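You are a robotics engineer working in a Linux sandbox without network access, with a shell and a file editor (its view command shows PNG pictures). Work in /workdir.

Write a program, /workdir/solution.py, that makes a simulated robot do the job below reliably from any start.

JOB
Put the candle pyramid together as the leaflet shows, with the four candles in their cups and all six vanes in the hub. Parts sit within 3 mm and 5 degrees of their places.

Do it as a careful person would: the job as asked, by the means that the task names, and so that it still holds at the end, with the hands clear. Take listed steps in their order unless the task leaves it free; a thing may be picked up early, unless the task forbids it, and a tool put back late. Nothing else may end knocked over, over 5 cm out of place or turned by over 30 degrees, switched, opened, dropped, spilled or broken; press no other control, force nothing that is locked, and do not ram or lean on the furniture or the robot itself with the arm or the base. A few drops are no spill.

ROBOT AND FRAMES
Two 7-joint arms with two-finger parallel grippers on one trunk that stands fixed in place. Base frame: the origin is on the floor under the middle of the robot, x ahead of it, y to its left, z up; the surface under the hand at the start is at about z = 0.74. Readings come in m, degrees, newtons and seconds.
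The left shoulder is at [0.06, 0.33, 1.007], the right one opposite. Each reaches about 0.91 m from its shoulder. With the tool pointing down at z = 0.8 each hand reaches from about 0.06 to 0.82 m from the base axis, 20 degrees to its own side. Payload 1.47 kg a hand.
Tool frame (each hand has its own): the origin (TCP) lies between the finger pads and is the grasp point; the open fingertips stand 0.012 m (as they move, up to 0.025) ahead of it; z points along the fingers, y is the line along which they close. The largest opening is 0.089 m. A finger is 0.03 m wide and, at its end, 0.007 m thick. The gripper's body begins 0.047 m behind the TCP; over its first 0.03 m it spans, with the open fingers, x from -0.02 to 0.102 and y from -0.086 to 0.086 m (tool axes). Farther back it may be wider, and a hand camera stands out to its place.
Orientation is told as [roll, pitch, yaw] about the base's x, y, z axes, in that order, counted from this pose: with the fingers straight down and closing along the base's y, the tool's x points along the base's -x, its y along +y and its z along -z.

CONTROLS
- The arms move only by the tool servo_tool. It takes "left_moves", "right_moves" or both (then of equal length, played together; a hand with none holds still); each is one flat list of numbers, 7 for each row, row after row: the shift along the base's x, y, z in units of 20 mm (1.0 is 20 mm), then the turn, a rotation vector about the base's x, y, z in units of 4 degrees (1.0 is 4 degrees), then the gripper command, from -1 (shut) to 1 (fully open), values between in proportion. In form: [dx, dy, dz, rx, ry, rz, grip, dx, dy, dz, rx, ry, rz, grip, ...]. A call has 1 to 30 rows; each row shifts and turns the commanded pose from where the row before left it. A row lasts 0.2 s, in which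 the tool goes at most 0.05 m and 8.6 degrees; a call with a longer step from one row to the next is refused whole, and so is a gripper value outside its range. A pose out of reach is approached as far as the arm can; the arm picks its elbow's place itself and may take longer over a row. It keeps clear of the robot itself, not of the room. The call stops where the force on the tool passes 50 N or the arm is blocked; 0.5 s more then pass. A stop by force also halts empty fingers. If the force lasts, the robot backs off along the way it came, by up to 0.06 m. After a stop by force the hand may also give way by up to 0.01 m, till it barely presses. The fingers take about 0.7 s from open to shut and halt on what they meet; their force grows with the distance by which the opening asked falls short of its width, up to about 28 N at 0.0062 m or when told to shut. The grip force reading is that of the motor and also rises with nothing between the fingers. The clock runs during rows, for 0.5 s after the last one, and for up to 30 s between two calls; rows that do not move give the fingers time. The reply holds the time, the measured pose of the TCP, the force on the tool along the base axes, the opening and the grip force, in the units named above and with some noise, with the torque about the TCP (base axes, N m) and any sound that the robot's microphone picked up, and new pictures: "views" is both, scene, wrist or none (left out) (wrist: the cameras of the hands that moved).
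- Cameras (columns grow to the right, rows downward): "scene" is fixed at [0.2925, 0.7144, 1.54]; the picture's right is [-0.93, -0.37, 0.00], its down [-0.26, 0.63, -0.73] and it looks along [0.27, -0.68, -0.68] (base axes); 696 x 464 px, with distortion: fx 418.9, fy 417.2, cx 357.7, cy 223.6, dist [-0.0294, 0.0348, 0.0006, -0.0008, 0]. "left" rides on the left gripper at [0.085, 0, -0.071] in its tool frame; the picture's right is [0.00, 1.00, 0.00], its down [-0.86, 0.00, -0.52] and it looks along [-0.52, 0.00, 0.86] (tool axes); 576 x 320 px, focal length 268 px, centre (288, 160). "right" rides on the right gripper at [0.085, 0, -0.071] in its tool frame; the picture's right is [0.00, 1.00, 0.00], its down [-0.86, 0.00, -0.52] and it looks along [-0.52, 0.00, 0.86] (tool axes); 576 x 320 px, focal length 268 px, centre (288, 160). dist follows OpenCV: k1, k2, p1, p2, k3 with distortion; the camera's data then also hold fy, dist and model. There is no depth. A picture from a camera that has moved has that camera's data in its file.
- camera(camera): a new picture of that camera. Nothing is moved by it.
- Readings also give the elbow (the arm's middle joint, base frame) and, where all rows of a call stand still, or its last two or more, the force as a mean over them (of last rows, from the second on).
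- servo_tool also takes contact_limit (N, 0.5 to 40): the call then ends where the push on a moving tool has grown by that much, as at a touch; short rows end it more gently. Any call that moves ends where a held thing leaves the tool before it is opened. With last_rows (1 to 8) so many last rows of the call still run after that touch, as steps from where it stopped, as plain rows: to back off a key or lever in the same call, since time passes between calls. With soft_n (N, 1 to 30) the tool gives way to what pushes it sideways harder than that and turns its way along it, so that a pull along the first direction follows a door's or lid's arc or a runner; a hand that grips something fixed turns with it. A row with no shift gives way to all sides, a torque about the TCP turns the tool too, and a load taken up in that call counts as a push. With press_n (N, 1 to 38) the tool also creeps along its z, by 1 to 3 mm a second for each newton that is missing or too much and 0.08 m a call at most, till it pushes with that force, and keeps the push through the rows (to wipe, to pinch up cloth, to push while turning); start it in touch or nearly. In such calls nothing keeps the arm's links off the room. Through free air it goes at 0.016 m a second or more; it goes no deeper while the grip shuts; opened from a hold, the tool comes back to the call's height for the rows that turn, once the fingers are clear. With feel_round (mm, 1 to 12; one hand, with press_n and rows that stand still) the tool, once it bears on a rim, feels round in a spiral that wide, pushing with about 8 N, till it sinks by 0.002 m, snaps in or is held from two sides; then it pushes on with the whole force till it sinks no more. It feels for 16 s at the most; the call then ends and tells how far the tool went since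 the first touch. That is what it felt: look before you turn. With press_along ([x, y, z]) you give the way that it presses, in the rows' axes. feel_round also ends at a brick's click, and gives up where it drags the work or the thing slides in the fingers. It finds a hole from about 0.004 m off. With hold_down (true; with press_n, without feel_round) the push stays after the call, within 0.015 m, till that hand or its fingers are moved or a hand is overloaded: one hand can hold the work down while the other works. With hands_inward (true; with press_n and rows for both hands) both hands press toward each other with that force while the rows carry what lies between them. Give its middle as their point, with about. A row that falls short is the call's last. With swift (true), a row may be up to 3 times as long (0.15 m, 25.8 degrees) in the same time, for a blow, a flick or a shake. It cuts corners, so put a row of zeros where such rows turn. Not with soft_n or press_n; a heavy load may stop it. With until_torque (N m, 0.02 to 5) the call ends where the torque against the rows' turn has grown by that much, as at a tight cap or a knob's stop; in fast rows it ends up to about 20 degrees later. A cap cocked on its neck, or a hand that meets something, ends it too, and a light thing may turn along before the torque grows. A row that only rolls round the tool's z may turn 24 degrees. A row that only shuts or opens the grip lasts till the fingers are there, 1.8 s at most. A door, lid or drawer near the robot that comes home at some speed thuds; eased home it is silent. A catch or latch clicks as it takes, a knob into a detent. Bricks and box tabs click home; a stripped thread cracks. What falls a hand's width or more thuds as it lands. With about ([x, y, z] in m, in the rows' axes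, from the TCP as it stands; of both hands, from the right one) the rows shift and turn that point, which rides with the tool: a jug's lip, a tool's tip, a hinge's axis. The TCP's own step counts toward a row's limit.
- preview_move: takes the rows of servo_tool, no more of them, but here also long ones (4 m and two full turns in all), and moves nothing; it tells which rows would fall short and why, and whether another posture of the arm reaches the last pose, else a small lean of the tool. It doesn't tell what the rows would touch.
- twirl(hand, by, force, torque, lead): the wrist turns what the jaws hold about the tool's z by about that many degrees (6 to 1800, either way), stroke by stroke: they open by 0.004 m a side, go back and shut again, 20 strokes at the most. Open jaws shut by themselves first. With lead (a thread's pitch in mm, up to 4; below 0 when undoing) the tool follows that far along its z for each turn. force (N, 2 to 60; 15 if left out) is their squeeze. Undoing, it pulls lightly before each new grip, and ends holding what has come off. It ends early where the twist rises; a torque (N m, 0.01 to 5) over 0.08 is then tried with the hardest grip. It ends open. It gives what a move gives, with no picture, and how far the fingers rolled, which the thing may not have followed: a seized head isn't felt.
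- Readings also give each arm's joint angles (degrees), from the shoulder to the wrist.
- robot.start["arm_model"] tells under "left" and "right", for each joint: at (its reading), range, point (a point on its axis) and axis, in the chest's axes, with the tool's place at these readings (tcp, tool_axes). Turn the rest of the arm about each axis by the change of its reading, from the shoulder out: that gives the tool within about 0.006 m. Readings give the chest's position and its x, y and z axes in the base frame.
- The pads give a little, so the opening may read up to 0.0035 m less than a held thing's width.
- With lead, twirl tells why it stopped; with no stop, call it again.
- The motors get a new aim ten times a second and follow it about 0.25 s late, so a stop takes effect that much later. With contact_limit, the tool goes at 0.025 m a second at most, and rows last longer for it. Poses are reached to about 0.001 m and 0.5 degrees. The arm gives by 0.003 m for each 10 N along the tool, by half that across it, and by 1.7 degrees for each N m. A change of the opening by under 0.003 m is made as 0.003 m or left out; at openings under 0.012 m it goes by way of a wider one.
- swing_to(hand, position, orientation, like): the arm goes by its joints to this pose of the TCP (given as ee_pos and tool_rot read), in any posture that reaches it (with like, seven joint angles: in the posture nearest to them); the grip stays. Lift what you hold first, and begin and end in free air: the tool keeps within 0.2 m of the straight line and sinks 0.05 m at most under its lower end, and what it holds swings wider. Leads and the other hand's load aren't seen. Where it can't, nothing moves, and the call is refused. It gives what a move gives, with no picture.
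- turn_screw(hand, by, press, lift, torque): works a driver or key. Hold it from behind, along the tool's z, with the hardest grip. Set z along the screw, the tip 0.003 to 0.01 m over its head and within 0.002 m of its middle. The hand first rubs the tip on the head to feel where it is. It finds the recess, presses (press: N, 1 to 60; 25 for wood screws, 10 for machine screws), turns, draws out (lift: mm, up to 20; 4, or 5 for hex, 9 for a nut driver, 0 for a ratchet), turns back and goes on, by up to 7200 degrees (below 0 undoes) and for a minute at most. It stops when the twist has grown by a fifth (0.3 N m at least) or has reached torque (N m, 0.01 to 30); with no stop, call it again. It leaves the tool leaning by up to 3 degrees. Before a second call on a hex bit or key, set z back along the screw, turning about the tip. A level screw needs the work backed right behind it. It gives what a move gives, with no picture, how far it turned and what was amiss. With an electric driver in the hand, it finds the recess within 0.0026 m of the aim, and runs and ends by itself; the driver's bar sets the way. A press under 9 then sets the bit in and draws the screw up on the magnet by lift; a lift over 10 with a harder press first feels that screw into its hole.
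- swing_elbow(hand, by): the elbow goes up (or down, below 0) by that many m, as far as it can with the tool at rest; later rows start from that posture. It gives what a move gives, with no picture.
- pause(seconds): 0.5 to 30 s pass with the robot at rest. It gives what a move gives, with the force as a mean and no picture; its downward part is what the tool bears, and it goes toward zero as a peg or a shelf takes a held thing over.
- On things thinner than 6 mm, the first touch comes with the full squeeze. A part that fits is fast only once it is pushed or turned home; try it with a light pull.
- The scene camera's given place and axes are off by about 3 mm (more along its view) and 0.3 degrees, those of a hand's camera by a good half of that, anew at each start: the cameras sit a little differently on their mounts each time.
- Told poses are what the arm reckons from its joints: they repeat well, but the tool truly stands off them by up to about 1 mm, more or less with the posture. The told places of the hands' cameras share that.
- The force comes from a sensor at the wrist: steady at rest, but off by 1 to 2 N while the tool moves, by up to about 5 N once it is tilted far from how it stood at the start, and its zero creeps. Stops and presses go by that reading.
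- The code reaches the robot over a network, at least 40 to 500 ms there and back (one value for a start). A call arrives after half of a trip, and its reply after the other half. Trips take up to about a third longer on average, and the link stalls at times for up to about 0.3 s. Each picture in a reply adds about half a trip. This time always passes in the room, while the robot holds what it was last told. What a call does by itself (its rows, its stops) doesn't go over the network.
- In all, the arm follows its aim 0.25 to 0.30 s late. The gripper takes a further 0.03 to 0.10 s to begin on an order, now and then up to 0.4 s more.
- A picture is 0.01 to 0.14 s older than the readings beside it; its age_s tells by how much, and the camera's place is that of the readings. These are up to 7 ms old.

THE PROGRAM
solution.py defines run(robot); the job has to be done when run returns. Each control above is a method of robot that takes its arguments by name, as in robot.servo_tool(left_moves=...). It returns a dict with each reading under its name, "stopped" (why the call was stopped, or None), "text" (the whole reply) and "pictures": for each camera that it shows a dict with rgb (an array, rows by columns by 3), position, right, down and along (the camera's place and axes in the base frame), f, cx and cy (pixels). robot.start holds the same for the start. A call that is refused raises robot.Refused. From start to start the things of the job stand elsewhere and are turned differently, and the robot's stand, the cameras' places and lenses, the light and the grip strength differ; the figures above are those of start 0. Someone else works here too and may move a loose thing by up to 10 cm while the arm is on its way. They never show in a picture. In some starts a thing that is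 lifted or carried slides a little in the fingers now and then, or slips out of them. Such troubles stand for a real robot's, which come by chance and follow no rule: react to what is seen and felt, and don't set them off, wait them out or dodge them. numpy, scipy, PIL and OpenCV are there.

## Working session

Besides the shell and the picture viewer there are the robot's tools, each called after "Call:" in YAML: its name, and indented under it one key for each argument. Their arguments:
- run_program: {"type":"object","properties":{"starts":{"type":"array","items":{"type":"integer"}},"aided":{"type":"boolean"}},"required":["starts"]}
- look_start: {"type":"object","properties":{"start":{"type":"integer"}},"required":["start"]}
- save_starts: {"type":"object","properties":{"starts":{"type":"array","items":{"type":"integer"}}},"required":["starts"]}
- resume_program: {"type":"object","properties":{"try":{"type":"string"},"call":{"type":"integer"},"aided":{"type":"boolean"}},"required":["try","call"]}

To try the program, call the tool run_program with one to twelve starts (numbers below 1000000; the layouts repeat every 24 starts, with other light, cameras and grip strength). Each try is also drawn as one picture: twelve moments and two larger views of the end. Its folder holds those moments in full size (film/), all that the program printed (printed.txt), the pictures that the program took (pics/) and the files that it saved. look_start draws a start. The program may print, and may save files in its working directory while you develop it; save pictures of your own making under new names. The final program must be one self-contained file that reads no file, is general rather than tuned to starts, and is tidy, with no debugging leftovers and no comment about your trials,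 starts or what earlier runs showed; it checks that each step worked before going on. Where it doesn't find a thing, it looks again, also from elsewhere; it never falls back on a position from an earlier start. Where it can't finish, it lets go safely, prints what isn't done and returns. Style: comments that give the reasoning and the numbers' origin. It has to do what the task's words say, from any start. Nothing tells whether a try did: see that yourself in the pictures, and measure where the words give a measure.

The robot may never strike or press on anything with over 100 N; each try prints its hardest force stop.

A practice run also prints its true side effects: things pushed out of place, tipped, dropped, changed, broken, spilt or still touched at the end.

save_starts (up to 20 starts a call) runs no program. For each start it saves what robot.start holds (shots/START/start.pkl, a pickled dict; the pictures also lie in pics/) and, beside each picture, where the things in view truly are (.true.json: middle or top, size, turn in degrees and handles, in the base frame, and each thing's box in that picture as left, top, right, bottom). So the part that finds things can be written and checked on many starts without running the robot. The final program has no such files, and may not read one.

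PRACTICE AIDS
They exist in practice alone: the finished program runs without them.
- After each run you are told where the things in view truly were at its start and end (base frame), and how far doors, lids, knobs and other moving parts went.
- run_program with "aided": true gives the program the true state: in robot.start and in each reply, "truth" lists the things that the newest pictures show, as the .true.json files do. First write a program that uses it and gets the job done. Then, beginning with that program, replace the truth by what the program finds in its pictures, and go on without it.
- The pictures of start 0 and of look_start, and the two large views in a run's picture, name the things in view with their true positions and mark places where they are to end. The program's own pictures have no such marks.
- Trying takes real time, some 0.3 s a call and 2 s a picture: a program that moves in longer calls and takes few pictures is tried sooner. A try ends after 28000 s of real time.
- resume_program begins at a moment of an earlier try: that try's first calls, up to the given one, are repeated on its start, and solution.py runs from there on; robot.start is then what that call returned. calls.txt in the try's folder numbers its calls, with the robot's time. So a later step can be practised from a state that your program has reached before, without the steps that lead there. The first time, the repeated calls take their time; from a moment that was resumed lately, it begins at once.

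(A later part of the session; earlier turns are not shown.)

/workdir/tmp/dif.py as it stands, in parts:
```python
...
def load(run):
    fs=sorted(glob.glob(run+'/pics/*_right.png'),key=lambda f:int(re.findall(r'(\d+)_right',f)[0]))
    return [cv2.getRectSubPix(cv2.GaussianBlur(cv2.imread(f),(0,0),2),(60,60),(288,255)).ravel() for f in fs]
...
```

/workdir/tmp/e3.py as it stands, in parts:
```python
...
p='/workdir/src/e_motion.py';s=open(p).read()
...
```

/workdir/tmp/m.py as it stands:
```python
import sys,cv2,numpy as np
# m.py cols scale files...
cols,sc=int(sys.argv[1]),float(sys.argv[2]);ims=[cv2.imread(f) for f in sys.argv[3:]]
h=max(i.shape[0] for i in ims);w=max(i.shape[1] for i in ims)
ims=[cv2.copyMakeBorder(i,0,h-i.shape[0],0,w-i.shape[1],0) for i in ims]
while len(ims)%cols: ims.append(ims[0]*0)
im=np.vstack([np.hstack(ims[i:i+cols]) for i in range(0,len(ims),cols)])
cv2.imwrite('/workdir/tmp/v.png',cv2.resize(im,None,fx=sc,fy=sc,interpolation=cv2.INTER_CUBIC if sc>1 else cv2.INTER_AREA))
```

View /workdir/tmp/v.png

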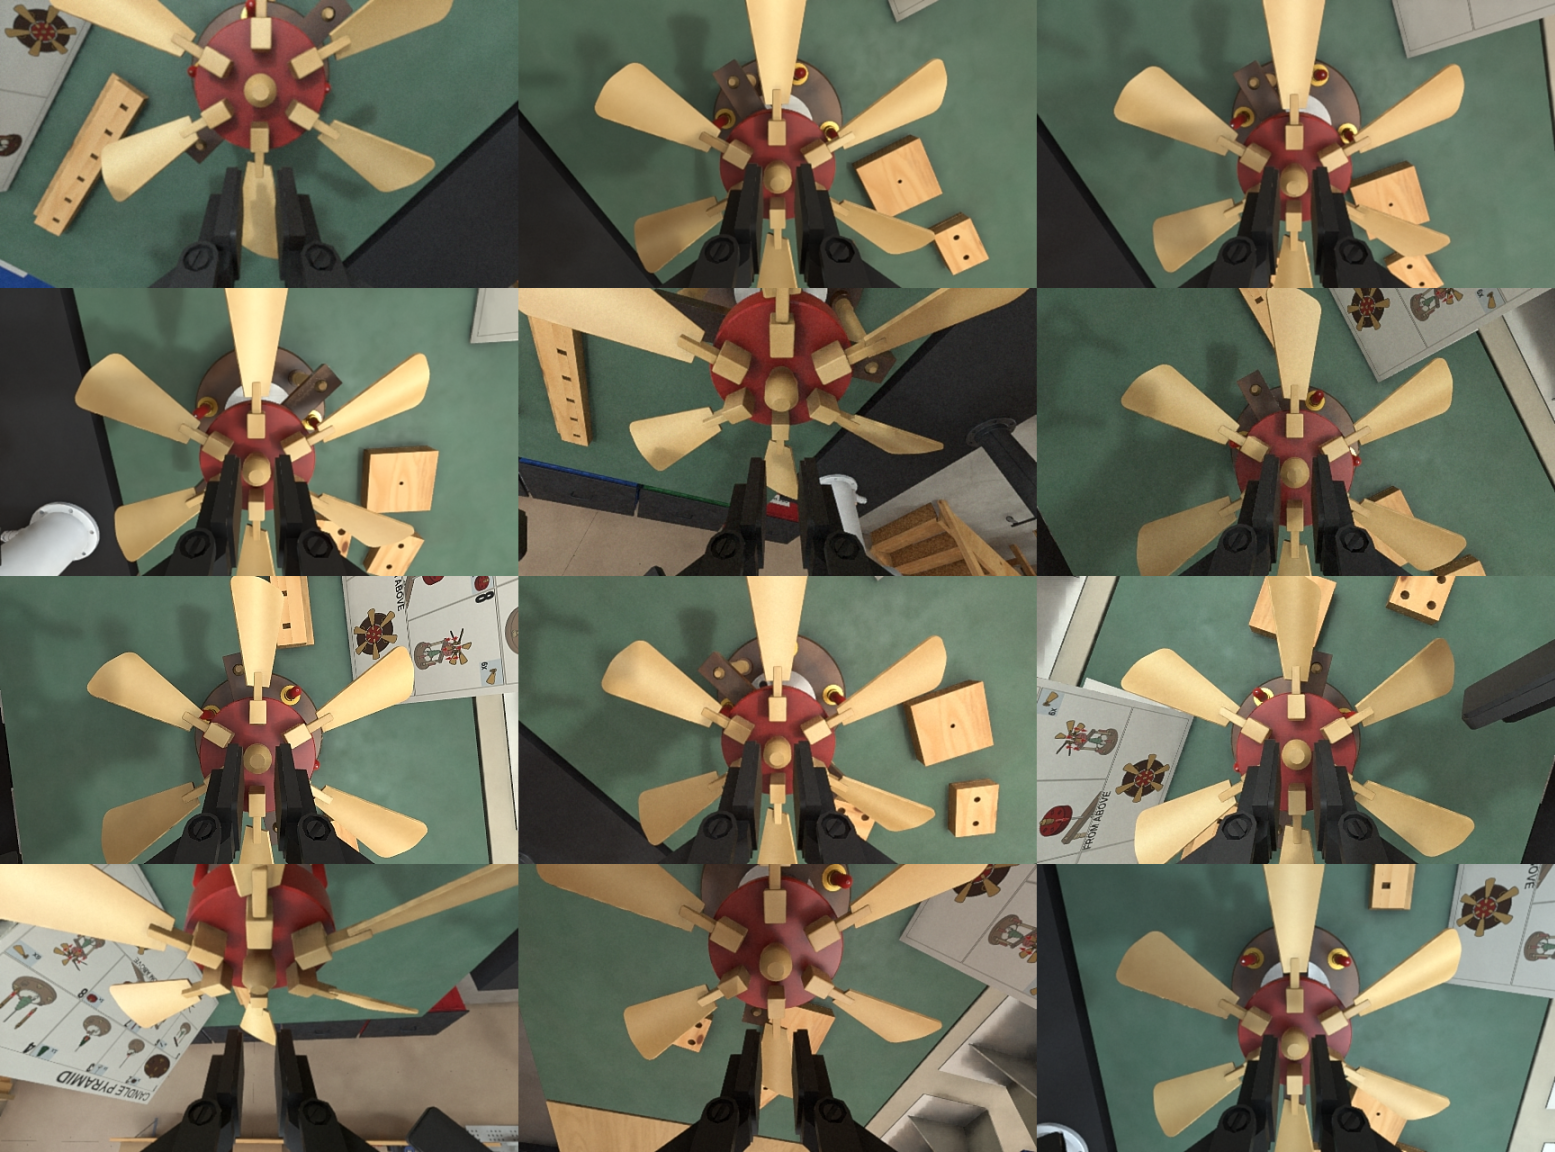

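Call:
run_program:
  starts: [9012,9013,9014,9015,9016,9017,9018,9019,9020,9021,9022,9023]

```text
start 9012: the program ran to its end; ended at 1357 s after 783 calls; force stops 0; side effects: none; picture: runs/068_start9012/film.png
truly, at the start (base frame, m): pyramid base middle [0.544, -0.011, 0.764], turned -93.0 degrees; turntable middle [0.672, -0.221, 0.854], turned -80.0 degrees; wooden fir tree middle [0.571, -0.343, 0.777], turned 92.0 degrees; pillar middle [0.676, -0.36, 0.825], turned -62.0 degrees; pillar middle [0.7, -0.404, 0.825], turned -62.0 degrees; bridge bar middle [0.379, 0.278, 0.747], turned 141.0 degrees; candle middle [0.448, -0.167, 0.781], turned -125.0 degrees; candle middle [0.486, -0.193, 0.781], turned -125.0 degrees; candle middle [0.422, -0.204, 0.781], turned -125.0 degrees; candle middle [0.46, -0.231, 0.781], turned -125.0 degrees; vane hub middle [0.567, 0.176, 0.765], turned -83.0 degrees; vane middle [0.848, 0.527, 0.753], turned 12.0 degrees; vane middle [0.525, 0.497, 0.753], turned 91.0 degrees; vane middle [0.578, 0.366, 0.753], turned 69.0 degrees; vane middle [0.723, 0.269, 0.763], turned 0.0 degrees; vane middle [0.736, -0.085, 0.753], turned -120.0 degrees
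truly, at the end (base frame, m): pyramid base middle [0.544, -0.011, 0.764], turned -93.0 degrees; turntable middle [0.544, -0.01, 0.872], turned 170.0 degrees; wooden fir tree middle [0.544, -0.011, 0.855], turned 112.0 degrees; pillar middle [0.54, -0.089, 0.844], turned 88.0 degrees; pillar middle [0.548, 0.067, 0.844], turned -32.0 degrees; bridge bar middle [0.544, -0.01, 0.914], turned -93.0 degrees; candle middle [0.612, 0.037, 0.799], turned 65.0 degrees; candle middle [0.481, 0.043, 0.799], turned -4.0 degrees; candle middle [0.476, -0.059, 0.799], turned 28.0 degrees; candle middle [0.607, -0.065, 0.799], turned -133.0 degrees; vane hub middle [0.544, -0.01, 0.966], turned 162.0 degrees; vane middle [0.561, -0.087, 0.966], turned -78.0 degrees; vane middle [0.469, 0.014, 0.966], turned 162.0 degrees; vane middle [0.528, 0.067, 0.965], turned 102.0 degrees; vane middle [0.62, -0.035, 0.965], turned -18.0 degrees; vane middle [0.486, -0.063, 0.966], turned -138.0 degrees
Setback: the vane has rolled over where it was laid down.
The candle pyramid is put together.

start 9013: the program ran to its end; ended at 1786 s after 1167 calls; force stops 0; side effects: none; picture: runs/068_start9013/film.png
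truly, at the start (base frame, m): pyramid base middle [0.642, -0.008, 0.764], turned -92.0 degrees; turntable middle [0.454, -0.282, 0.848], turned -104.0 degrees; wooden fir tree middle [0.581, -0.177, 0.777], turned 156.0 degrees; pillar middle [0.734, -0.359, 0.825], turned -100.0 degrees; pillar middle [0.725, -0.408, 0.825], turned -100.0 degrees; bridge bar middle [0.547, 0.385, 0.747], turned -168.0 degrees; candle middle [0.59, -0.295, 0.781], turned -90.0 degrees; candle middle [0.636, -0.294, 0.781], turned -90.0 degrees; candle middle [0.59, -0.341, 0.781], turned -90.0 degrees; candle middle [0.636, -0.34, 0.781], turned -90.0 degrees; vane hub middle [0.54, 0.181, 0.765], turned -121.0 degrees; vane middle [0.831, 0.52, 0.753], turned 52.0 degrees; vane middle [0.768, 0.364, 0.763], turned 0.0 degrees; vane middle [0.768, 0.312, 0.763], turned 0.0 degrees; vane middle [0.683, 0.466, 0.753], turned -85.0 degrees; vane middle [0.767, 0.208, 0.763], turned 0.0 degrees
truly, at the end (base frame, m): pyramid base middle [0.642, -0.007, 0.764], turned -92.0 degrees; turntable middle [0.642, -0.008, 0.872], turned -86.0 degrees; wooden fir tree middle [0.642, -0.008, 0.855], turned 176.0 degrees; pillar middle [0.644, 0.07, 0.844], turned -51.0 degrees; pillar middle [0.64, -0.086, 0.844], turned -61.0 degrees; bridge bar middle [0.642, -0.008, 0.914], turned -92.0 degrees; candle middle [0.578, 0.046, 0.799], turned 161.0 degrees; candle middle [0.706, -0.06, 0.799], turned 67.0 degrees; candle middle [0.575, -0.056, 0.799], turned 52.0 degrees; candle middle [0.709, 0.042, 0.799], turned -109.0 degrees; vane hub middle [0.643, -0.009, 0.966], turned -109.0 degrees; vane middle [0.669, 0.065, 0.966], turned 71.0 degrees; vane middle [0.617, -0.084, 0.965],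 turned -109.0 degrees; vane middle [0.721, 0.006, 0.965], turned 11.0 degrees; vane middle [0.591, 0.051, 0.966], turned 131.0 degrees; vane middle [0.694, -0.069, 0.965], turned -49.0 degrees
Setback: the vane has slipped out of the right hand.
Setback: the vane has rolled over where it was laid down.
Setback: a vane has left its seat.
Setback: found no way to take up the vane.
Setback: the vane has jammed in its holder.
Setback: the left hand met something on its way to the vane.
Setback: the right hand met something on its way to the vane.
The candle pyramid is put together.

start 9014: the program ran to its end; ended at 1262 s after 775 calls; force stops 0; side effects: none; picture: runs/068_start9014/film.png
truly, at the start (base frame, m): pyramid base middle [0.619, -0.057, 0.764], turned -80.0 degrees; turntable middle [0.696, -0.261, 0.854], turned -89.0 degrees; wooden fir tree middle [0.422, -0.229, 0.777], turned 168.0 degrees; pillar middle [0.693, -0.39, 0.825], turned -106.0 degrees; pillar middle [0.679, -0.438, 0.825], turned -106.0 degrees; bridge bar middle [0.601, 0.288, 0.747], turned 94.0 degrees; candle middle [0.55, -0.262, 0.781], turned -90.0 degrees; candle middle [0.596, -0.262, 0.781], turned -90.0 degrees; candle middle [0.55, -0.308, 0.781], turned -90.0 degrees; candle middle [0.596, -0.308, 0.781], turned -90.0 degrees; vane hub middle [0.589, 0.129, 0.765], turned -89.0 degrees; vane middle [0.723, 0.375, 0.763], turned 0.0 degrees; vane middle [0.342, 0.057, 0.753], turned 117.0 degrees; vane middle [0.657, 0.466, 0.753], turned -156.0 degrees; vane middle [0.723, 0.219, 0.763], turned 0.0 degrees; vane middle [0.723, 0.167, 0.763], turned 0.0 degrees
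truly, at the end (base frame, m): pyramid base middle [0.619, -0.057, 0.764], turned -80.0 degrees; turntable middle [0.618, -0.057, 0.872], turned -64.0 degrees; wooden fir tree middle [0.618, -0.057, 0.855], turned -43.0 degrees; pillar middle [0.606, 0.02, 0.844], turned 175.0 degrees; pillar middle [0.632, -0.134, 0.844], turned -81.0 degrees; bridge bar middle [0.619, -0.057, 0.914], turned -81.0 degrees; candle middle [0.563, -0.118, 0.799], turned 69.0 degrees; candle middle [0.675, 0.004, 0.799], turned -175.0 degrees; candle middle [0.546, -0.017, 0.799], turned 83.0 degrees; candle middle [0.692, -0.097, 0.799], turned -42.0 degrees; vane hub middle [0.618, -0.057, 0.966], turned -141.0 degrees; vane middle [0.605, 0.021, 0.966], turned 99.0 degrees; vane middle [0.556, -0.107, 0.965], turned -141.0 degrees; vane middle [0.544, -0.029, 0.965], turned 159.0 degrees; vane middle [0.63, -0.136, 0.966], turned -81.0 degrees; vane middle [0.692, -0.086, 0.966], turned -21.0 degrees
Setback: the vane has rolled over where it was laid down.
The candle pyramid is put together.

start 9015: the program ran to its end; ended at 1331 s after 736 calls; force stops 0; side effects: none; picture: runs/068_start9015/film.png
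truly, at the start (base frame, m): pyramid base middle [0.509, 0.04, 0.764], turned -23.0 degrees; turntable middle [0.877, -0.145, 0.848], turned -103.0 degrees; wooden fir tree middle [0.747, -0.439, 0.777], turned 119.0 degrees; pillar middle [0.707, -0.307, 0.825], turned -92.0 degrees; pillar middle [0.705, -0.357, 0.825], turned -92.0 degrees; bridge bar middle [0.464, 0.336, 0.747], turned 109.0 degrees; candle middle [0.533, -0.254, 0.781], turned -112.0 degrees; candle middle [0.576, -0.271, 0.781], turned -112.0 degrees; candle middle [0.516, -0.297, 0.781], turned -112.0 degrees; candle middle [0.559, -0.314, 0.781], turned -112.0 degrees; vane hub middle [0.594, 0.243, 0.765], turned 5.0 degrees; vane middle [0.773, 0.425, 0.763], turned 0.0 degrees; vane middle [0.741, 0.529, 0.753], turned 32.0 degrees; vane middle [0.606, 0.339, 0.753], turned -166.0 degrees; vane middle [0.773, 0.269, 0.763], turned 0.0 degrees; vane middle [0.773, 0.217, 0.763], turned 0.0 degrees
truly, at the end (base frame, m): pyramid base middle [0.509, 0.04, 0.764], turned -23.0 degrees; turntable middle [0.509, 0.039, 0.872], turned -54.0 degrees; wooden fir tree middle [0.509, 0.039, 0.855], turned 172.0 degrees; pillar middle [0.438, 0.07, 0.844], turned -54.0 degrees; pillar middle [0.582, 0.009, 0.844], turned 67.0 degrees; bridge bar middle [0.51, 0.039, 0.914], turned 157.0 degrees; candle middle [0.488, 0.12, 0.799], turned -113.0 degrees; candle middle [0.437, -0.001, 0.799], turned -176.0 degrees; candle middle [0.582, 0.08, 0.799], turned -136.0 degrees; candle middle [0.531, -0.041, 0.799], turned -111.0 degrees; vane hub middle [0.509, 0.039, 0.966], turned 67.0 degrees; vane middle [0.556, -0.024, 0.966], turned -53.0 degrees; vane middle [0.588, 0.048, 0.965], turned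 7.0 degrees; vane middle [0.43, 0.029, 0.966], turned -173.0 degrees; vane middle [0.54, 0.112, 0.965], turned 67.0 degrees; vane middle [0.478, -0.034, 0.966], turned -113.0 degrees
Setback: the vane has rolled over where it was laid down.
The candle pyramid is put together.

start 9016: the program ran to its end; ended at 1351 s after 793 calls; force stops 0; side effects: none; picture: runs/068_start9016/film.png
truly, at the start (base frame, m): pyramid base middle [0.563, -0.102, 0.764], turned -92.0 degrees; turntable middle [0.847, -0.277, 0.838], turned -62.0 degrees; wooden fir tree middle [0.348, -0.44, 0.777], turned 43.0 degrees; pillar middle [0.727, -0.42, 0.825], turned -108.0 degrees; pillar middle [0.712, -0.468, 0.825], turned -108.0 degrees; bridge bar middle [0.418, 0.106, 0.747], turned 30.0 degrees; candle middle [0.557, -0.361, 0.781], turned -106.0 degrees; candle middle [0.601, -0.373, 0.781], turned -106.0 degrees; candle middle [0.544, -0.405, 0.781], turned -106.0 degrees; candle middle [0.589, -0.418, 0.781], turned -106.0 degrees; vane hub middle [0.592, 0.134, 0.765], turned -179.0 degrees; vane middle [0.723, 0.325, 0.763], turned 0.0 degrees; vane middle [0.723, 0.273, 0.763], turned 0.0 degrees; vane middle [0.817, 0.415, 0.753], turned 12.0 degrees; vane middle [0.469, 0.378, 0.753], turned -173.0 degrees; vane middle [0.723, 0.117, 0.763], turned 0.0 degrees
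truly, at the end (base frame, m): pyramid base middle [0.563, -0.102, 0.764], turned -92.0 degrees; turntable middle [0.564, -0.102, 0.872], turned 10.0 degrees; wooden fir tree middle [0.564, -0.103, 0.855], turned 118.0 degrees; pillar middle [0.566, -0.024, 0.844], turned -137.0 degrees; pillar middle [0.561, -0.18, 0.844], turned -75.0 degrees; bridge bar middle [0.564, -0.102, 0.914], turned 88.0 degrees; candle middle [0.631, -0.054, 0.799], turned -38.0 degrees; candle middle [0.496, -0.151, 0.799], turned 50.0 degrees; candle middle [0.627, -0.156, 0.799], turned 121.0 degrees; candle middle [0.5, -0.049, 0.799], turned 88.0 degrees; vane hub middle [0.564, -0.103, 0.966], turned -168.0 degrees; vane middle [0.539, -0.178, 0.966], turned -108.0 degrees; vane middle [0.642, -0.087, 0.965], turned 12.0 degrees; vane middle [0.487, -0.119, 0.966], turned -168.0 degrees; vane middle [0.512, -0.043, 0.966], turned 132.0 degrees; vane middle [0.59, -0.028, 0.966], turned 72.0 degrees
Setback: the vane has slipped out of the left hand.
Setback: the vane isn't in the fingers as it should be.
The candle pyramid is put together.

start 9017: the program ran to its end; ended at 1393 s after 792 calls; force stops 0; side effects: none; picture: runs/068_start9017/film.png
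truly, at the start (base frame, m): pyramid base middle [0.654, -0.006, 0.764], turned -90.0 degrees; turntable middle [0.717, -0.192, 0.854], turned -91.0 degrees; wooden fir tree middle [0.389, -0.105, 0.777], turned 160.0 degrees; pillar middle [0.806, -0.308, 0.825], turned -102.0 degrees; pillar middle [0.795, -0.357, 0.825], turned -102.0 degrees; bridge bar middle [0.368, 0.16, 0.747], turned -145.0 degrees; candle middle [0.55, -0.297, 0.781], turned -86.0 degrees; candle middle [0.596, -0.294, 0.781], turned -86.0 degrees; candle middle [0.554, -0.343, 0.781], turned -86.0 degrees; candle middle [0.599, -0.34, 0.781], turned -86.0 degrees; vane hub middle [0.634, 0.199, 0.765], turned -93.0 degrees; vane middle [0.748, 0.531, 0.753], turned 94.0 degrees; vane middle [0.773, 0.373, 0.763], turned 0.0 degrees; vane middle [0.444, 0.339, 0.753], turned 78.0 degrees; vane middle [0.773, 0.269, 0.763], turned 0.0 degrees; vane middle [0.773, 0.217, 0.763], turned 0.0 degrees
truly, at the end (base frame, m): pyramid base middle [0.654, -0.006, 0.764], turned -90.0 degrees; turntable middle [0.655, -0.006, 0.872], turned -76.0 degrees; wooden fir tree middle [0.655, -0.006, 0.855], turned 83.0 degrees; pillar middle [0.655, 0.072, 0.844], turned -74.0 degrees; pillar middle [0.655, -0.084, 0.844], turned -74.0 degrees; bridge bar middle [0.655, -0.006, 0.914], turned -90.0 degrees; candle middle [0.72, 0.045, 0.799], turned -91.0 degrees; candle middle [0.589, 0.046, 0.799], turned 19.0 degrees; candle middle [0.72, -0.057, 0.799], turned -80.0 degrees; candle middle [0.589, -0.057, 0.799], turned 64.0 degrees; vane hub middle [0.655, -0.007, 0.966], turned 31.0 degrees; vane middle [0.654, 0.072, 0.966], turned 91.0 degrees; vane middle [0.723, 0.033, 0.966], turned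 31.0 degrees; vane middle [0.587, -0.048, 0.965], turned -149.0 degrees; vane middle [0.586, 0.032, 0.966], turned 151.0 degrees; vane middle [0.724, -0.046, 0.965], turned -29.0 degrees
Setback: the vane has rolled over where it was laid down.
The candle pyramid is put together.

start 9018: the program ran to its end; ended at 1672 s after 892 calls; force stops 0; side effects: none; picture: runs/068_start9018/film.png
truly, at the start (base frame, m): pyramid base middle [0.571, -0.006, 0.764], turned -97.0 degrees; turntable middle [0.732, -0.211, 0.854], turned -109.0 degrees; wooden fir tree middle [0.49, -0.199, 0.777], turned -91.0 degrees; pillar middle [0.745, -0.335, 0.825], turned -62.0 degrees; pillar middle [0.769, -0.379, 0.825], turned -62.0 degrees; bridge bar middle [0.316, 0.016, 0.747], turned -86.0 degrees; candle middle [0.441, -0.285, 0.781], turned -68.0 degrees; candle middle [0.484, -0.268, 0.781], turned -68.0 degrees; candle middle [0.458, -0.327, 0.781], turned -68.0 degrees; candle middle [0.501, -0.31, 0.781], turned -68.0 degrees; vane hub middle [0.566, 0.189, 0.765], turned -106.0 degrees; vane middle [0.532, 0.391, 0.753], turned -12.0 degrees; vane middle [0.66, 0.45, 0.757], turned -91.0 degrees; vane middle [0.735, 0.432, 0.753], turned -92.0 degrees; vane middle [0.4, 0.193, 0.753], turned 172.0 degrees; vane middle [0.723, 0.217, 0.763], turned 0.0 degrees
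truly, at the end (base frame, m): pyramid base middle [0.571, -0.006, 0.764], turned -97.0 degrees; turntable middle [0.571, -0.006, 0.872], turned 12.0 degrees; wooden fir tree middle [0.571, -0.006, 0.855], turned -91.0 degrees; pillar middle [0.562, -0.083, 0.844], turned 68.0 degrees; pillar middle [0.581, 0.072, 0.844], turned -37.0 degrees; bridge bar middle [0.572, -0.005, 0.914], turned 83.0 degrees; candle middle [0.642, 0.037, 0.799], turned -73.0 degrees; candle middle [0.63, -0.064, 0.799], turned -149.0 degrees; candle middle [0.513, 0.053, 0.799], turned 157.0 degrees; candle middle [0.5, -0.048, 0.799], turned 160.0 degrees; vane hub middle [0.571, -0.006, 0.966], turned -113.0 degrees; vane middle [0.492, -0.015, 0.965], turned -173.0 degrees; vane middle [0.523, 0.058, 0.965], turned 127.0 degrees; vane middle [0.649, 0.004, 0.966], turned 7.0 degrees; vane middle [0.602, 0.067, 0.966], turned 67.0 degrees; vane middle [0.618, -0.069, 0.966], turned -53.0 degrees
Setback: the vane has rolled over where it was laid down.
Setback: the vane has rolled over where it was laid down.
The candle pyramid is put together.

start 9019: the program ran to its end; ended at 1217 s after 720 calls; force stops 0; side effects: none; picture: runs/068_start9019/film.png
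truly, at the start (base frame, m): pyramid base middle [0.47, -0.042, 0.764], turned 4.0 degrees; turntable middle [0.889, -0.185, 0.838], turned 88.0 degrees; wooden fir tree middle [0.336, -0.255, 0.777], turned -79.0 degrees; pillar middle [0.697, -0.344, 0.825], turned -93.0 degrees; pillar middle [0.694, -0.394, 0.825], turned -93.0 degrees; bridge bar middle [0.486, 0.211, 0.747], turned -87.0 degrees; candle middle [0.52, -0.273, 0.781], turned -110.0 degrees; candle middle [0.563, -0.288, 0.781], turned -110.0 degrees; candle middle [0.504, -0.316, 0.781], turned -110.0 degrees; candle middle [0.547, -0.331, 0.781], turned -110.0 degrees; vane hub middle [0.575, 0.164, 0.765], turned -76.0 degrees; vane middle [0.553, 0.462, 0.753], turned -166.0 degrees; vane middle [0.723, 0.373, 0.763], turned 0.0 degrees; vane middle [0.558, 0.3, 0.753], turned -94.0 degrees; vane middle [0.723, 0.269, 0.763], turned 0.0 degrees; vane middle [0.405, 0.211, 0.753], turned 86.0 degrees
truly, at the end (base frame, m): pyramid base middle [0.47, -0.041, 0.764], turned 4.0 degrees; turntable middle [0.469, -0.042, 0.872], turned -126.0 degrees; wooden fir tree middle [0.469, -0.043, 0.855], turned -77.0 degrees; pillar middle [0.392, -0.046, 0.844], turned 168.0 degrees; pillar middle [0.548, -0.037, 0.844], turned -25.0 degrees; bridge bar middle [0.47, -0.042, 0.914], turned -176.0 degrees; candle middle [0.517, 0.027, 0.799], turned 5.0 degrees; candle middle [0.423, -0.11, 0.799], turned -142.0 degrees; candle middle [0.415, 0.021, 0.799], turned -42.0 degrees; candle middle [0.525, -0.103, 0.799], turned -87.0 degrees; vane hub middle [0.469, -0.043, 0.966], turned -161.0 degrees; vane middle [0.394, -0.069, 0.965], turned -161.0 degrees; vane middle [0.528, -0.095, 0.965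], turned -41.0 degrees
The candle pyramid is put together.

start 9020: the program ran to its end; ended at 1211 s after 770 calls; force stops 0; side effects: none; picture: runs/068_start9020/film.png
truly, at the start (base frame, m): pyramid base middle [0.594, -0.01, 0.764], turned -92.0 degrees; turntable middle [0.699, -0.223, 0.854], turned -90.0 degrees; wooden fir tree middle [0.491, -0.171, 0.777], turned -179.0 degrees; pillar middle [0.772, -0.336, 0.825], turned -103.0 degrees; pillar middle [0.761, -0.385, 0.825], turned -103.0 degrees; bridge bar middle [0.363, -0.026, 0.747], turned 114.0 degrees; candle middle [0.522, -0.302, 0.781], turned -119.0 degrees; candle middle [0.562, -0.325, 0.781], turned -119.0 degrees; candle middle [0.5, -0.343, 0.781], turned -119.0 degrees; candle middle [0.54, -0.365, 0.781], turned -119.0 degrees; vane hub middle [0.58, 0.175, 0.765], turned 173.0 degrees; vane middle [0.723, 0.425, 0.763], turned 0.0 degrees; vane middle [0.57, 0.372, 0.753], turned -65.0 degrees; vane middle [0.723, 0.321, 0.763], turned 0.0 degrees; vane middle [0.64, 0.54, 0.753], turned 4.0 degrees; vane middle [0.416, 0.302, 0.753], turned 33.0 degrees
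truly, at the end (base frame, m): pyramid base middle [0.594, -0.01, 0.764], turned -93.0 degrees; turntable middle [0.595, -0.01, 0.872], turned -69.0 degrees; wooden fir tree middle [0.594, -0.01, 0.855], turned 79.0 degrees; pillar middle [0.598, 0.069, 0.844], turned -78.0 degrees; pillar middle [0.591, -0.087, 0.844], turned -77.0 degrees; bridge bar middle [0.594, -0.009, 0.914], turned -92.0 degrees; candle middle [0.662, 0.038, 0.799], turned 154.0 degrees; candle middle [0.532, 0.044, 0.799], turned -9.0 degrees; candle middle [0.658, -0.063, 0.799], turned -58.0 degrees; candle middle [0.527, -0.058, 0.799], turned 65.0 degrees; vane hub middle [0.595, -0.009, 0.966], turned 162.0 degrees; vane middle [0.612, -0.087, 0.966], turned -78.0 degrees; vane middle [0.578, 0.068, 0.965], turned 102.0 degrees; vane middle [0.653, 0.044, 0.966], turned 42.0 degrees; vane middle [0.67, -0.033, 0.966], turned -18.0 degrees
Setback: the right hand didn't get hold of the vane.
The candle pyramid is put together.

start 9021: the program ran to its end; ended at 1572 s after 942 calls; force stops 0; side effects: none; picture: runs/068_start9021/film.png
truly, at the start (base frame, m): pyramid base middle [0.617, -0.155, 0.764], turned -92.0 degrees; turntable middle [0.514, -0.593, 0.848], turned -146.0 degrees; wooden fir tree middle [0.398, -0.229, 0.777], turned -48.0 degrees; pillar middle [0.803, -0.472, 0.825], turned -111.0 degrees; pillar middle [0.785, -0.519, 0.825], turned -111.0 degrees; bridge bar middle [0.507, 0.001, 0.747], turned 7.0 degrees; candle middle [0.505, -0.423, 0.781], turned -96.0 degrees; candle middle [0.551, -0.428, 0.781], turned -96.0 degrees; candle middle [0.5, -0.469, 0.781], turned -96.0 degrees; candle middle [0.546, -0.474, 0.781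], turned -96.0 degrees; vane hub middle [0.589, 0.221, 0.765], turned 3.0 degrees; vane middle [0.568, 0.35, 0.753], turned 11.0 degrees; vane middle [0.723, 0.223, 0.763], turned 0.0 degrees; vane middle [0.723, 0.171, 0.763], turned 0.0 degrees; vane middle [0.396, 0.176, 0.753], turned 113.0 degrees; vane middle [0.723, 0.067, 0.763], turned 0.0 degrees
truly, at the end (base frame, m): pyramid base middle [0.617, -0.155, 0.764], turned -92.0 degrees; turntable middle [0.617, -0.155, 0.872], turned 130.0 degrees; wooden fir tree middle [0.617, -0.155, 0.855], turned 80.0 degrees; pillar middle [0.62, -0.076, 0.844], turned -92.0 degrees; pillar middle [0.614, -0.233, 0.844], turned -77.0 degrees; bridge bar middle [0.617, -0.155, 0.914], turned -93.0 degrees; candle middle [0.549, -0.202, 0.799], turned 132.0 degrees; candle middle [0.553, -0.101, 0.799], turned 1.0 degrees; candle middle [0.68, -0.208, 0.799], turned -131.0 degrees; candle middle [0.684, -0.106, 0.799], turned 123.0 degrees; vane hub middle [0.617, -0.156, 0.966], turned -77.0 degrees; vane middle [0.559, -0.21, 0.965], turned -137.0 degrees; vane middle [0.674, -0.102, 0.966], turned 43.0 degrees; vane middle [0.599, -0.079, 0.966], turned 103.0 degrees; vane middle [0.541, -0.133, 0.966], turned 163.0 degrees; vane middle [0.692, -0.179, 0.966], turned -17.0 degrees
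Setback: the vane has rolled over where it was laid down.
Setback: the vane has slipped out of the left hand.
Setback: the vane has slipped out of the left hand.
Setback: the vane has rolled over where it was laid down.
The candle pyramid is put together.

start 9022: the program ran to its end; ended at 1549 s after 1008 calls; force stops 0; side effects: none; picture: runs/068_start9022/film.png
truly, at the start (base frame, m): pyramid base middle [0.572, -0.11, 0.764], turned -99.0 degrees; turntable middle [0.846, -0.265, 0.848], turned -71.0 degrees; wooden fir tree middle [0.321, -0.208, 0.777], turned -60.0 degrees; pillar middle [0.75, -0.454, 0.825], turned -99.0 degrees; pillar middle [0.743, -0.503, 0.825], turned -99.0 degrees; bridge bar middle [0.561, 0.261, 0.747], turned 73.0 degrees; candle middle [0.587, -0.405, 0.781], turned -108.0 degrees; candle middle [0.63, -0.419, 0.781], turned -108.0 degrees; candle middle [0.572, -0.449, 0.781], turned -108.0 degrees; candle middle [0.616, -0.463, 0.781], turned -108.0 degrees; vane hub middle [0.566, 0.094, 0.765], turned -94.0 degrees; vane middle [0.713, 0.32, 0.763], turned 2.0 degrees; vane middle [0.399, 0.195, 0.753], turned 174.0 degrees; vane middle [0.716, 0.216, 0.763], turned 2.0 degrees; vane middle [0.693, 0.433, 0.753], turned 84.0 degrees; vane middle [0.719, 0.112, 0.763], turned 2.0 degrees
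truly, at the end (base frame, m): pyramid base middle [0.573, -0.11, 0.764], turned -99.0 degrees; turntable middle [0.572, -0.111, 0.872], turned -36.0 degrees; wooden fir tree middle [0.571, -0.111, 0.855], turned -8.0 degrees; pillar middle [0.561, -0.188, 0.844], turned 36.0 degrees; pillar middle [0.584, -0.033, 0.844], turned -69.0 degrees; bridge bar middle [0.572, -0.11, 0.914], turned 81.0 degrees; candle middle [0.63, -0.171, 0.799], turned -58.0 degrees; candle middle [0.515, -0.05, 0.799], turned -27.0 degrees; candle middle [0.5, -0.151, 0.799], turned 63.0 degrees; candle middle [0.645, -0.07, 0.799], turned 90.0 degrees; vane hub middle [0.571, -0.111, 0.966], turned -24.0 degrees; vane middle [0.508, -0.158, 0.966], turned -143.0 degrees; vane middle [0.581, -0.189, 0.966], turned -84.0 degrees; vane middle [0.644, -0.142, 0.966], turned -24.0 degrees; vane middle [0.635, -0.064, 0.966], turned 36.0 degrees
Setback: the vane has rolled over where it was laid down.
Setback: the hub isn't where it was seen.
Setback: the vane has rolled over where it was laid down.
Setback: the left hand didn't get hold of the vane.
Setback: the right hand met something on its way to the vane.
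The candle pyramid is put together.

start 9023: the program ran to its end; ended at 1394 s after 877 calls; force stops 0; side effects: none; picture: runs/068_start9023/film.png
truly, at the start (base frame, m): pyramid base middle [0.458, -0.047, 0.764], turned -50.0 degrees; turntable middle [0.784, -0.104, 0.854], turned -79.0 degrees; wooden fir tree middle [0.798, -0.233, 0.777], turned -16.0 degrees; pillar middle [0.721, -0.353, 0.825], turned -96.0 degrees; pillar middle [0.716, -0.403, 0.825], turned -96.0 degrees; bridge bar middle [0.394, 0.249, 0.747], turned 61.0 degrees; candle middle [0.491, -0.272, 0.781], turned -58.0 degrees; candle middle [0.53, -0.247, 0.781], turned -58.0 degrees; candle middle [0.516, -0.311, 0.781], turned -58.0 degrees; candle middle [0.555, -0.286, 0.781], turned -58.0 degrees; vane hub middle [0.566, 0.204, 0.765], turned -92.0 degrees; vane middle [0.498, 0.475, 0.753], turned 154.0 degrees; vane middle [0.723, 0.373, 0.763], turned 0.0 degrees; vane middle [0.723, 0.321, 0.763], turned 0.0 degrees; vane middle [0.554, 0.368, 0.753], turned 143.0 degrees; vane middle [0.723, 0.217, 0.763], turned 0.0 degrees
truly, at the end (base frame, m): pyramid base middle [0.458, -0.047, 0.764], turned -50.0 degrees; turntable middle [0.458, -0.047, 0.872], turned -135.0 degrees; wooden fir tree middle [0.457, -0.048, 0.855], turned 124.0 degrees; pillar middle [0.408, 0.012, 0.844], turned 100.0 degrees; pillar middle [0.509, -0.107, 0.844], turned 40.0 degrees; bridge bar middle [0.459, -0.048, 0.914], turned 130.0 degrees; candle middle [0.475, 0.034, 0.799], turned 85.0 degrees; candle middle [0.541, -0.044, 0.799], turned -30.0 degrees; candle middle [0.376, -0.05, 0.799], turned 128.0 degrees; candle middle [0.442, -0.128, 0.799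], turned 166.0 degrees; vane hub middle [0.458, -0.048, 0.966], turned 161.0 degrees; vane middle [0.518, 0.004, 0.966], turned 41.0 degrees; vane middle [0.473, -0.125, 0.965], turned -79.0 degrees; vane middle [0.398, -0.1, 0.965], turned -139.0 degrees; vane middle [0.383, -0.022, 0.966], turned 161.0 degrees; vane middle [0.442, 0.03, 0.966], turned 101.0 degrees
Setback: the vane wouldn't go into its seat.
Setback: the vane wouldn't go into its seat.
The candle pyramid is put together.
```

```bash
cd /workdir && f=""; for r in runs/068_*; do f="$f $(ls $r/pics/*.png | sort -V | tail -6 | head -1)"; done; python3 tmp/m.py 3 0.9 $f; cmp solution.py tmp/final_067.py && echo same; cat runs/06[78]_*/printed.txt | grep Setback | sed 's/left hand\|right hand/hand/' | sort | uniq -c | sort -rn; grep -l slipped runs/06[78]_*/printed.txt | wc -l; ls runs/068_start9013/film
```

```text
same
     20 Setback: the vane has rolled over where it was laid down.
      6 Setback: the vane has slipped out of the hand.
      3 Setback: the hand met something on its way to the vane.
      3 Setback: the hand didn't get hold of the vane.
      2 Setback: the vane wouldn't go into its seat.
      2 Setback: the hub has slipped out of the hand.
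      2 Setback: the bar has slipped out of the hand.
      1 Setback: the vane isn't where it was seen.
      1 Setback: the vane isn't in the fingers as it should be.
      1 Setback: the vane has jammed in its holder.
      1 Setback: the tree isn't where it was seen.
      1 Setback: the tree has slipped out of the hand.
      1 Setback: the pillar has slipped out of the hand.
      1 Setback: the hub isn't where it was seen.
      1 Setback: the bar isn't in the fingers as it should be.
      1 Setback: the bar has rolled over where it was laid down.
      1 Setback: found no way to take up the vane.
      1 Setback: a vane has left its seat.
7
00_0s.png
01_54s.png
02_110s.png
03_173s.png
04_268s.png
05_424s.png
06_587s.png
07_813s.png
08_1006s.png
09_1239s.png
10_1452s.png
11_1786s.png
```

View /workdir/tmp/v.png

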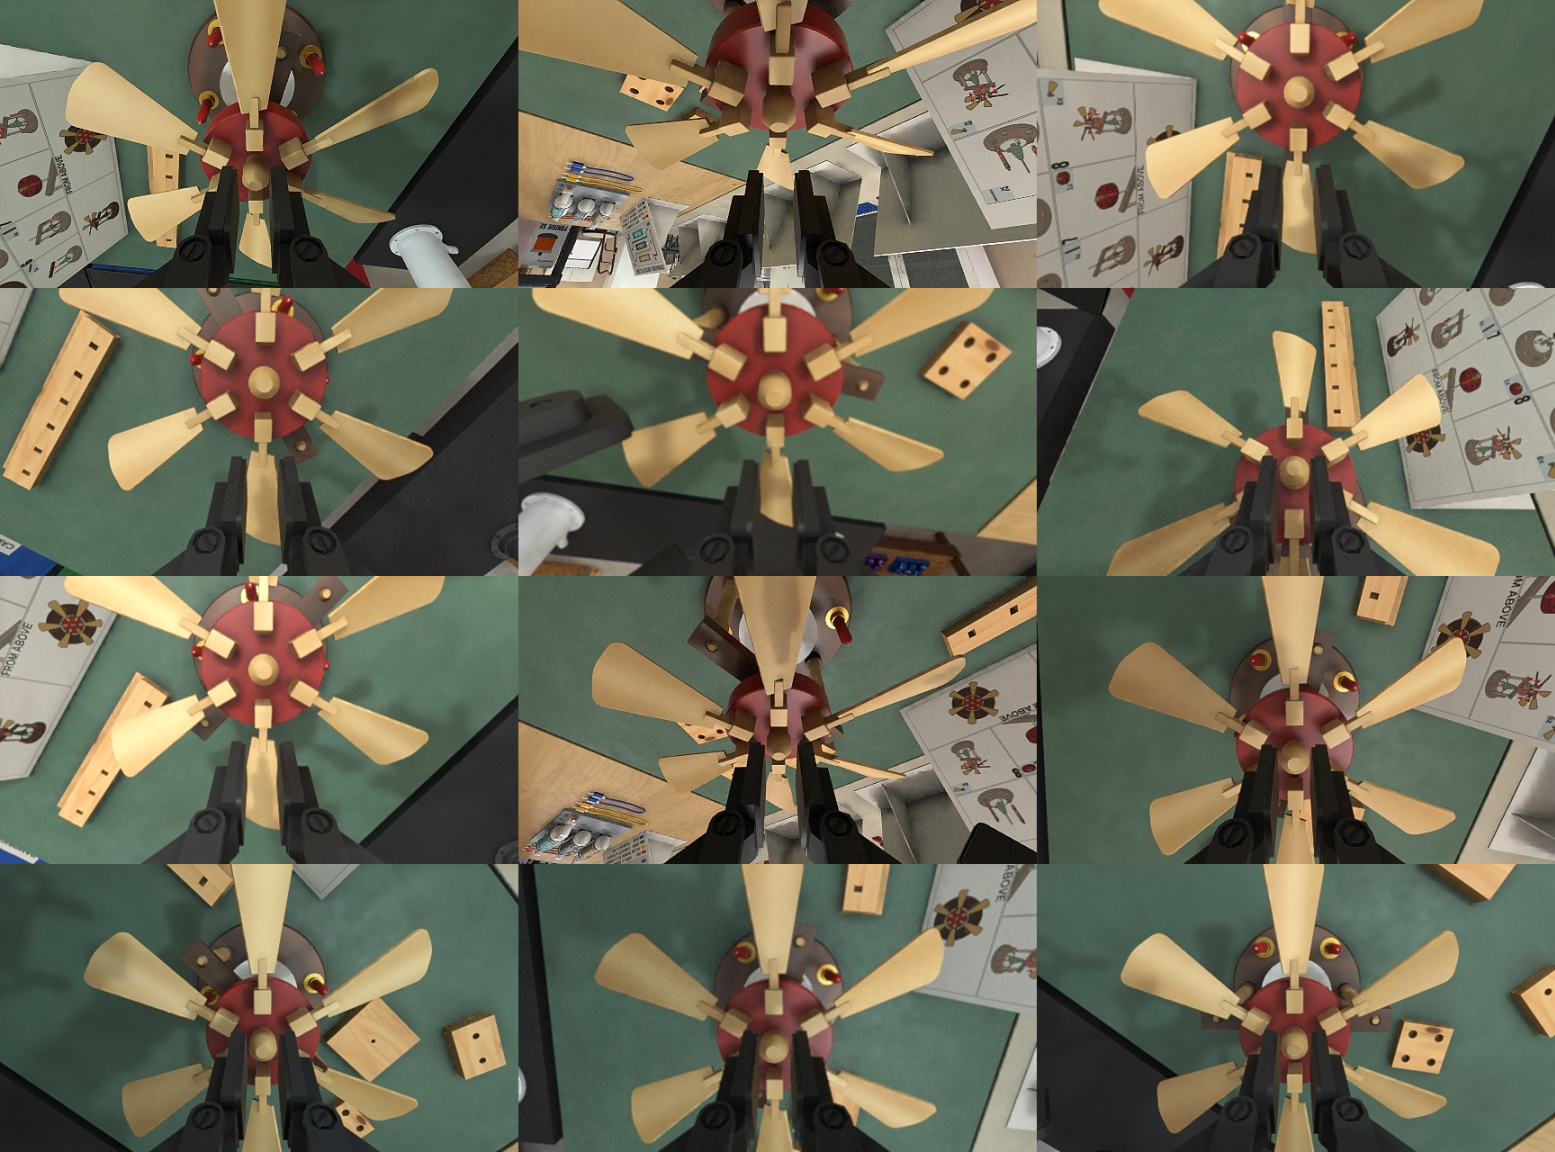

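View /workdir/runs/068_start9013/film.png

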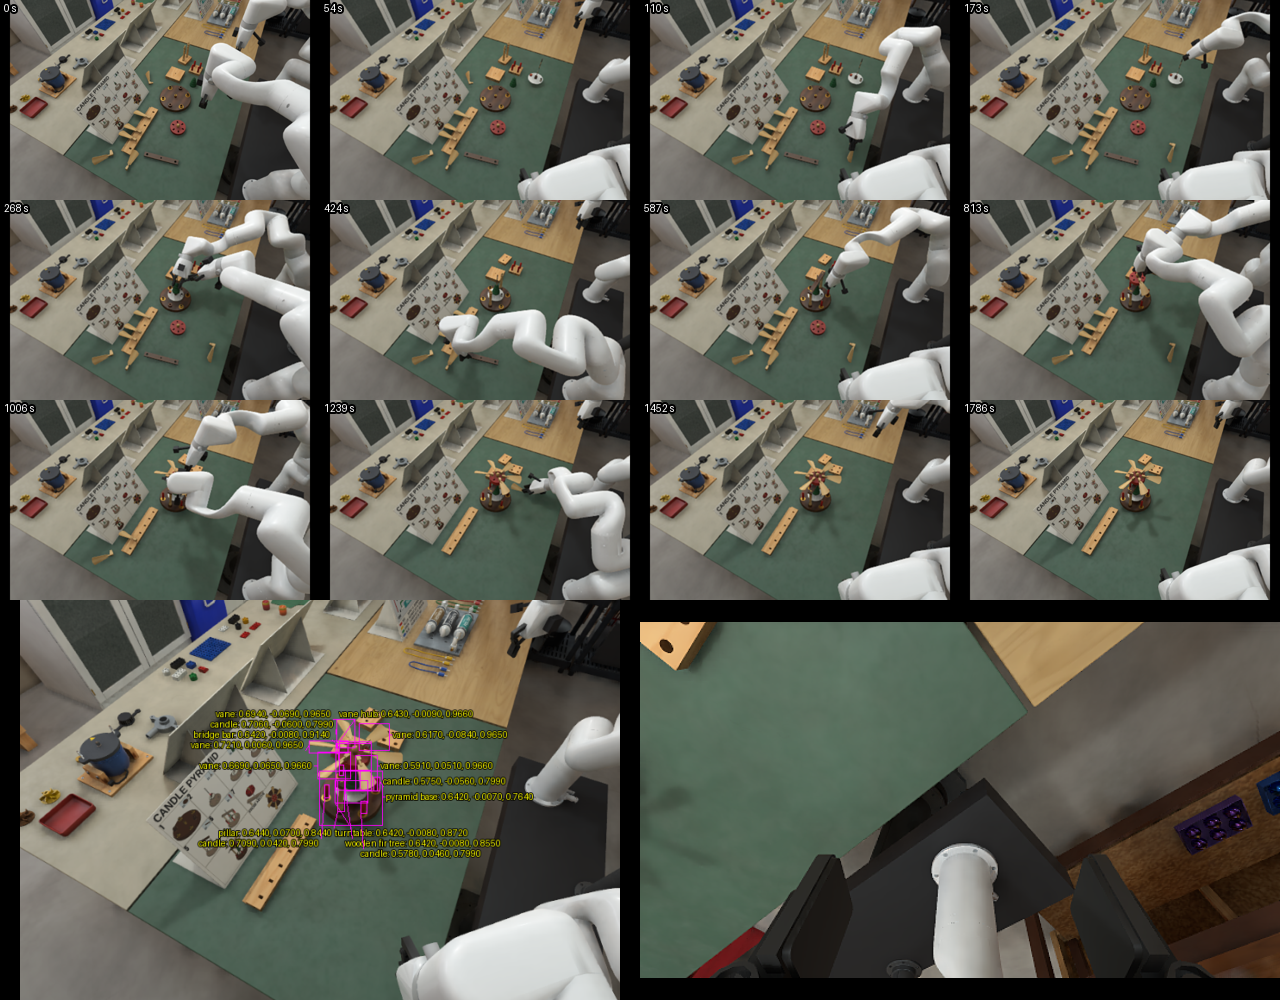

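```bash
cd /workdir && python3 - <<'E'
import glob,json
run='runs/068_start9013'
calls=[l.split() for l in open(run+'/calls.txt') if l[0].isdigit()]
cams=[c for c in calls if c[3]=='camera']
pics=sorted((f for f in glob.glob(run+'/pics/*.png') if not f.split('/')[-1].startswith('000')),key=lambda f:int(f.split('/')[-1].split('_')[0]))
print(len(cams),len(pics))
print(' | '.join('%s %s z%.2f'%(c[1][:-2],p.split('/')[-1][:-4],json.load(open(p[:-3]+'json'))['position'][2]) for c,p in zip(cams,pics) if float(c[1])>1230))
E
```

```text
286 286
1245 844_left z0.92 | 1256 850_right z0.87 | 1275 861_left z1.03 | 1275 862_right z1.05 | 1310 881_left z1.06 | 1310 882_right z1.06 | 1336 895_left z1.05 | 1336 896_right z1.06 | 1359 908_right z1.17 | 1362 911_right z1.18 | 1364 914_right z1.20 | 1367 917_right z1.20 | 1370 920_right z1.18 | 1372 923_right z1.16 | 1391 934_left z1.06 | 1391 935_right z1.06 | 1416 948_left z1.08 | 1416 949_right z1.06 | 1419 951_left z1.06 | 1419 952_right z1.06 | 1426 955_left z1.04 | 1426 956_right z1.06 | 1431 959_left z1.10 | 1431 960_right z1.06 | 1452 973_right z1.17 | 1454 976_right z1.18 | 1456 979_right z1.20 | 1459 982_right z1.20 | 1462 985_right z1.18 | 1464 988_right z1.16 | 1472 994_left z1.17 | 1475 997_left z1.18 | 1477 1000_left z1.20 | 1480 1003_left z1.20 | 1482 1006_left z1.18 | 1485 1009_left z1.16 | 1500 1015_right z0.94 | 1532 1031_right z1.17 | 1534 1034_right z1.18 | 1537 1037_right z1.20 | 1539 1040_right z1.20 | 1542 1043_right z1.18 | 1544 1046_right z1.16 | 1552 1052_left z1.17 | 1554 1055_left z1.18 | 1557 1058_left z1.20 | 1560 1061_left z1.20 | 1562 1064_left z1.18 | 1564 1067_left z1.16 | 1575 1072_left z1.14 | 1592 1082_right z1.17 | 1594 1085_right z1.18 | 1597 1088_right z1.20 | 1600 1091_right z1.20 | 1602 1094_right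 z1.18 | 1604 1097_right z1.16 | 1614 1105_left z1.17 | 1616 1108_left z1.18 | 1619 1111_left z1.20 | 1622 1114_left z1.20 | 1624 1117_left z1.18 | 1626 1120_left z1.16 | 1639 1126_right z1.15 | 1656 1136_right z1.17 | 1658 1139_right z1.18 | 1661 1142_right z1.20 | 1663 1145_right z1.20 | 1666 1148_right z1.18 | 1668 1151_right z1.16 | 1676 1157_left z1.17 | 1678 1160_left z1.18 | 1681 1163_left z1.20 | 1683 1166_left z1.20 | 1686 1169_left z1.18 | 1688 1172_left z1.16 | 1701 1179_right z1.08 | 1719 1190_right z1.05 | 1719 1191_left z1.07 | 1723 1193_right z1.04 | 1723 1194_left z1.07 | 1730 1197_right z1.02 | 1730 1198_left z1.07 | 1735 1201_right z1.07 | 1735 1202_left z1.07 | 1744 1207_right z1.04 | 1748 1210_right z0.88 | 1768 1222_left z1.04 | 1779 1228_left z0.89
```

```bash
cd /workdir && p=runs/068_start9013/pics; python3 tmp/m.py 3 0.8 $p/881_left.png $p/895_left.png $p/896_right.png $p/920_right.png $p/935_right.png $p/959_left.png $p/1015_right.png $p/1179_right.png $p/1222_left.png
```

```text
(no output)
```

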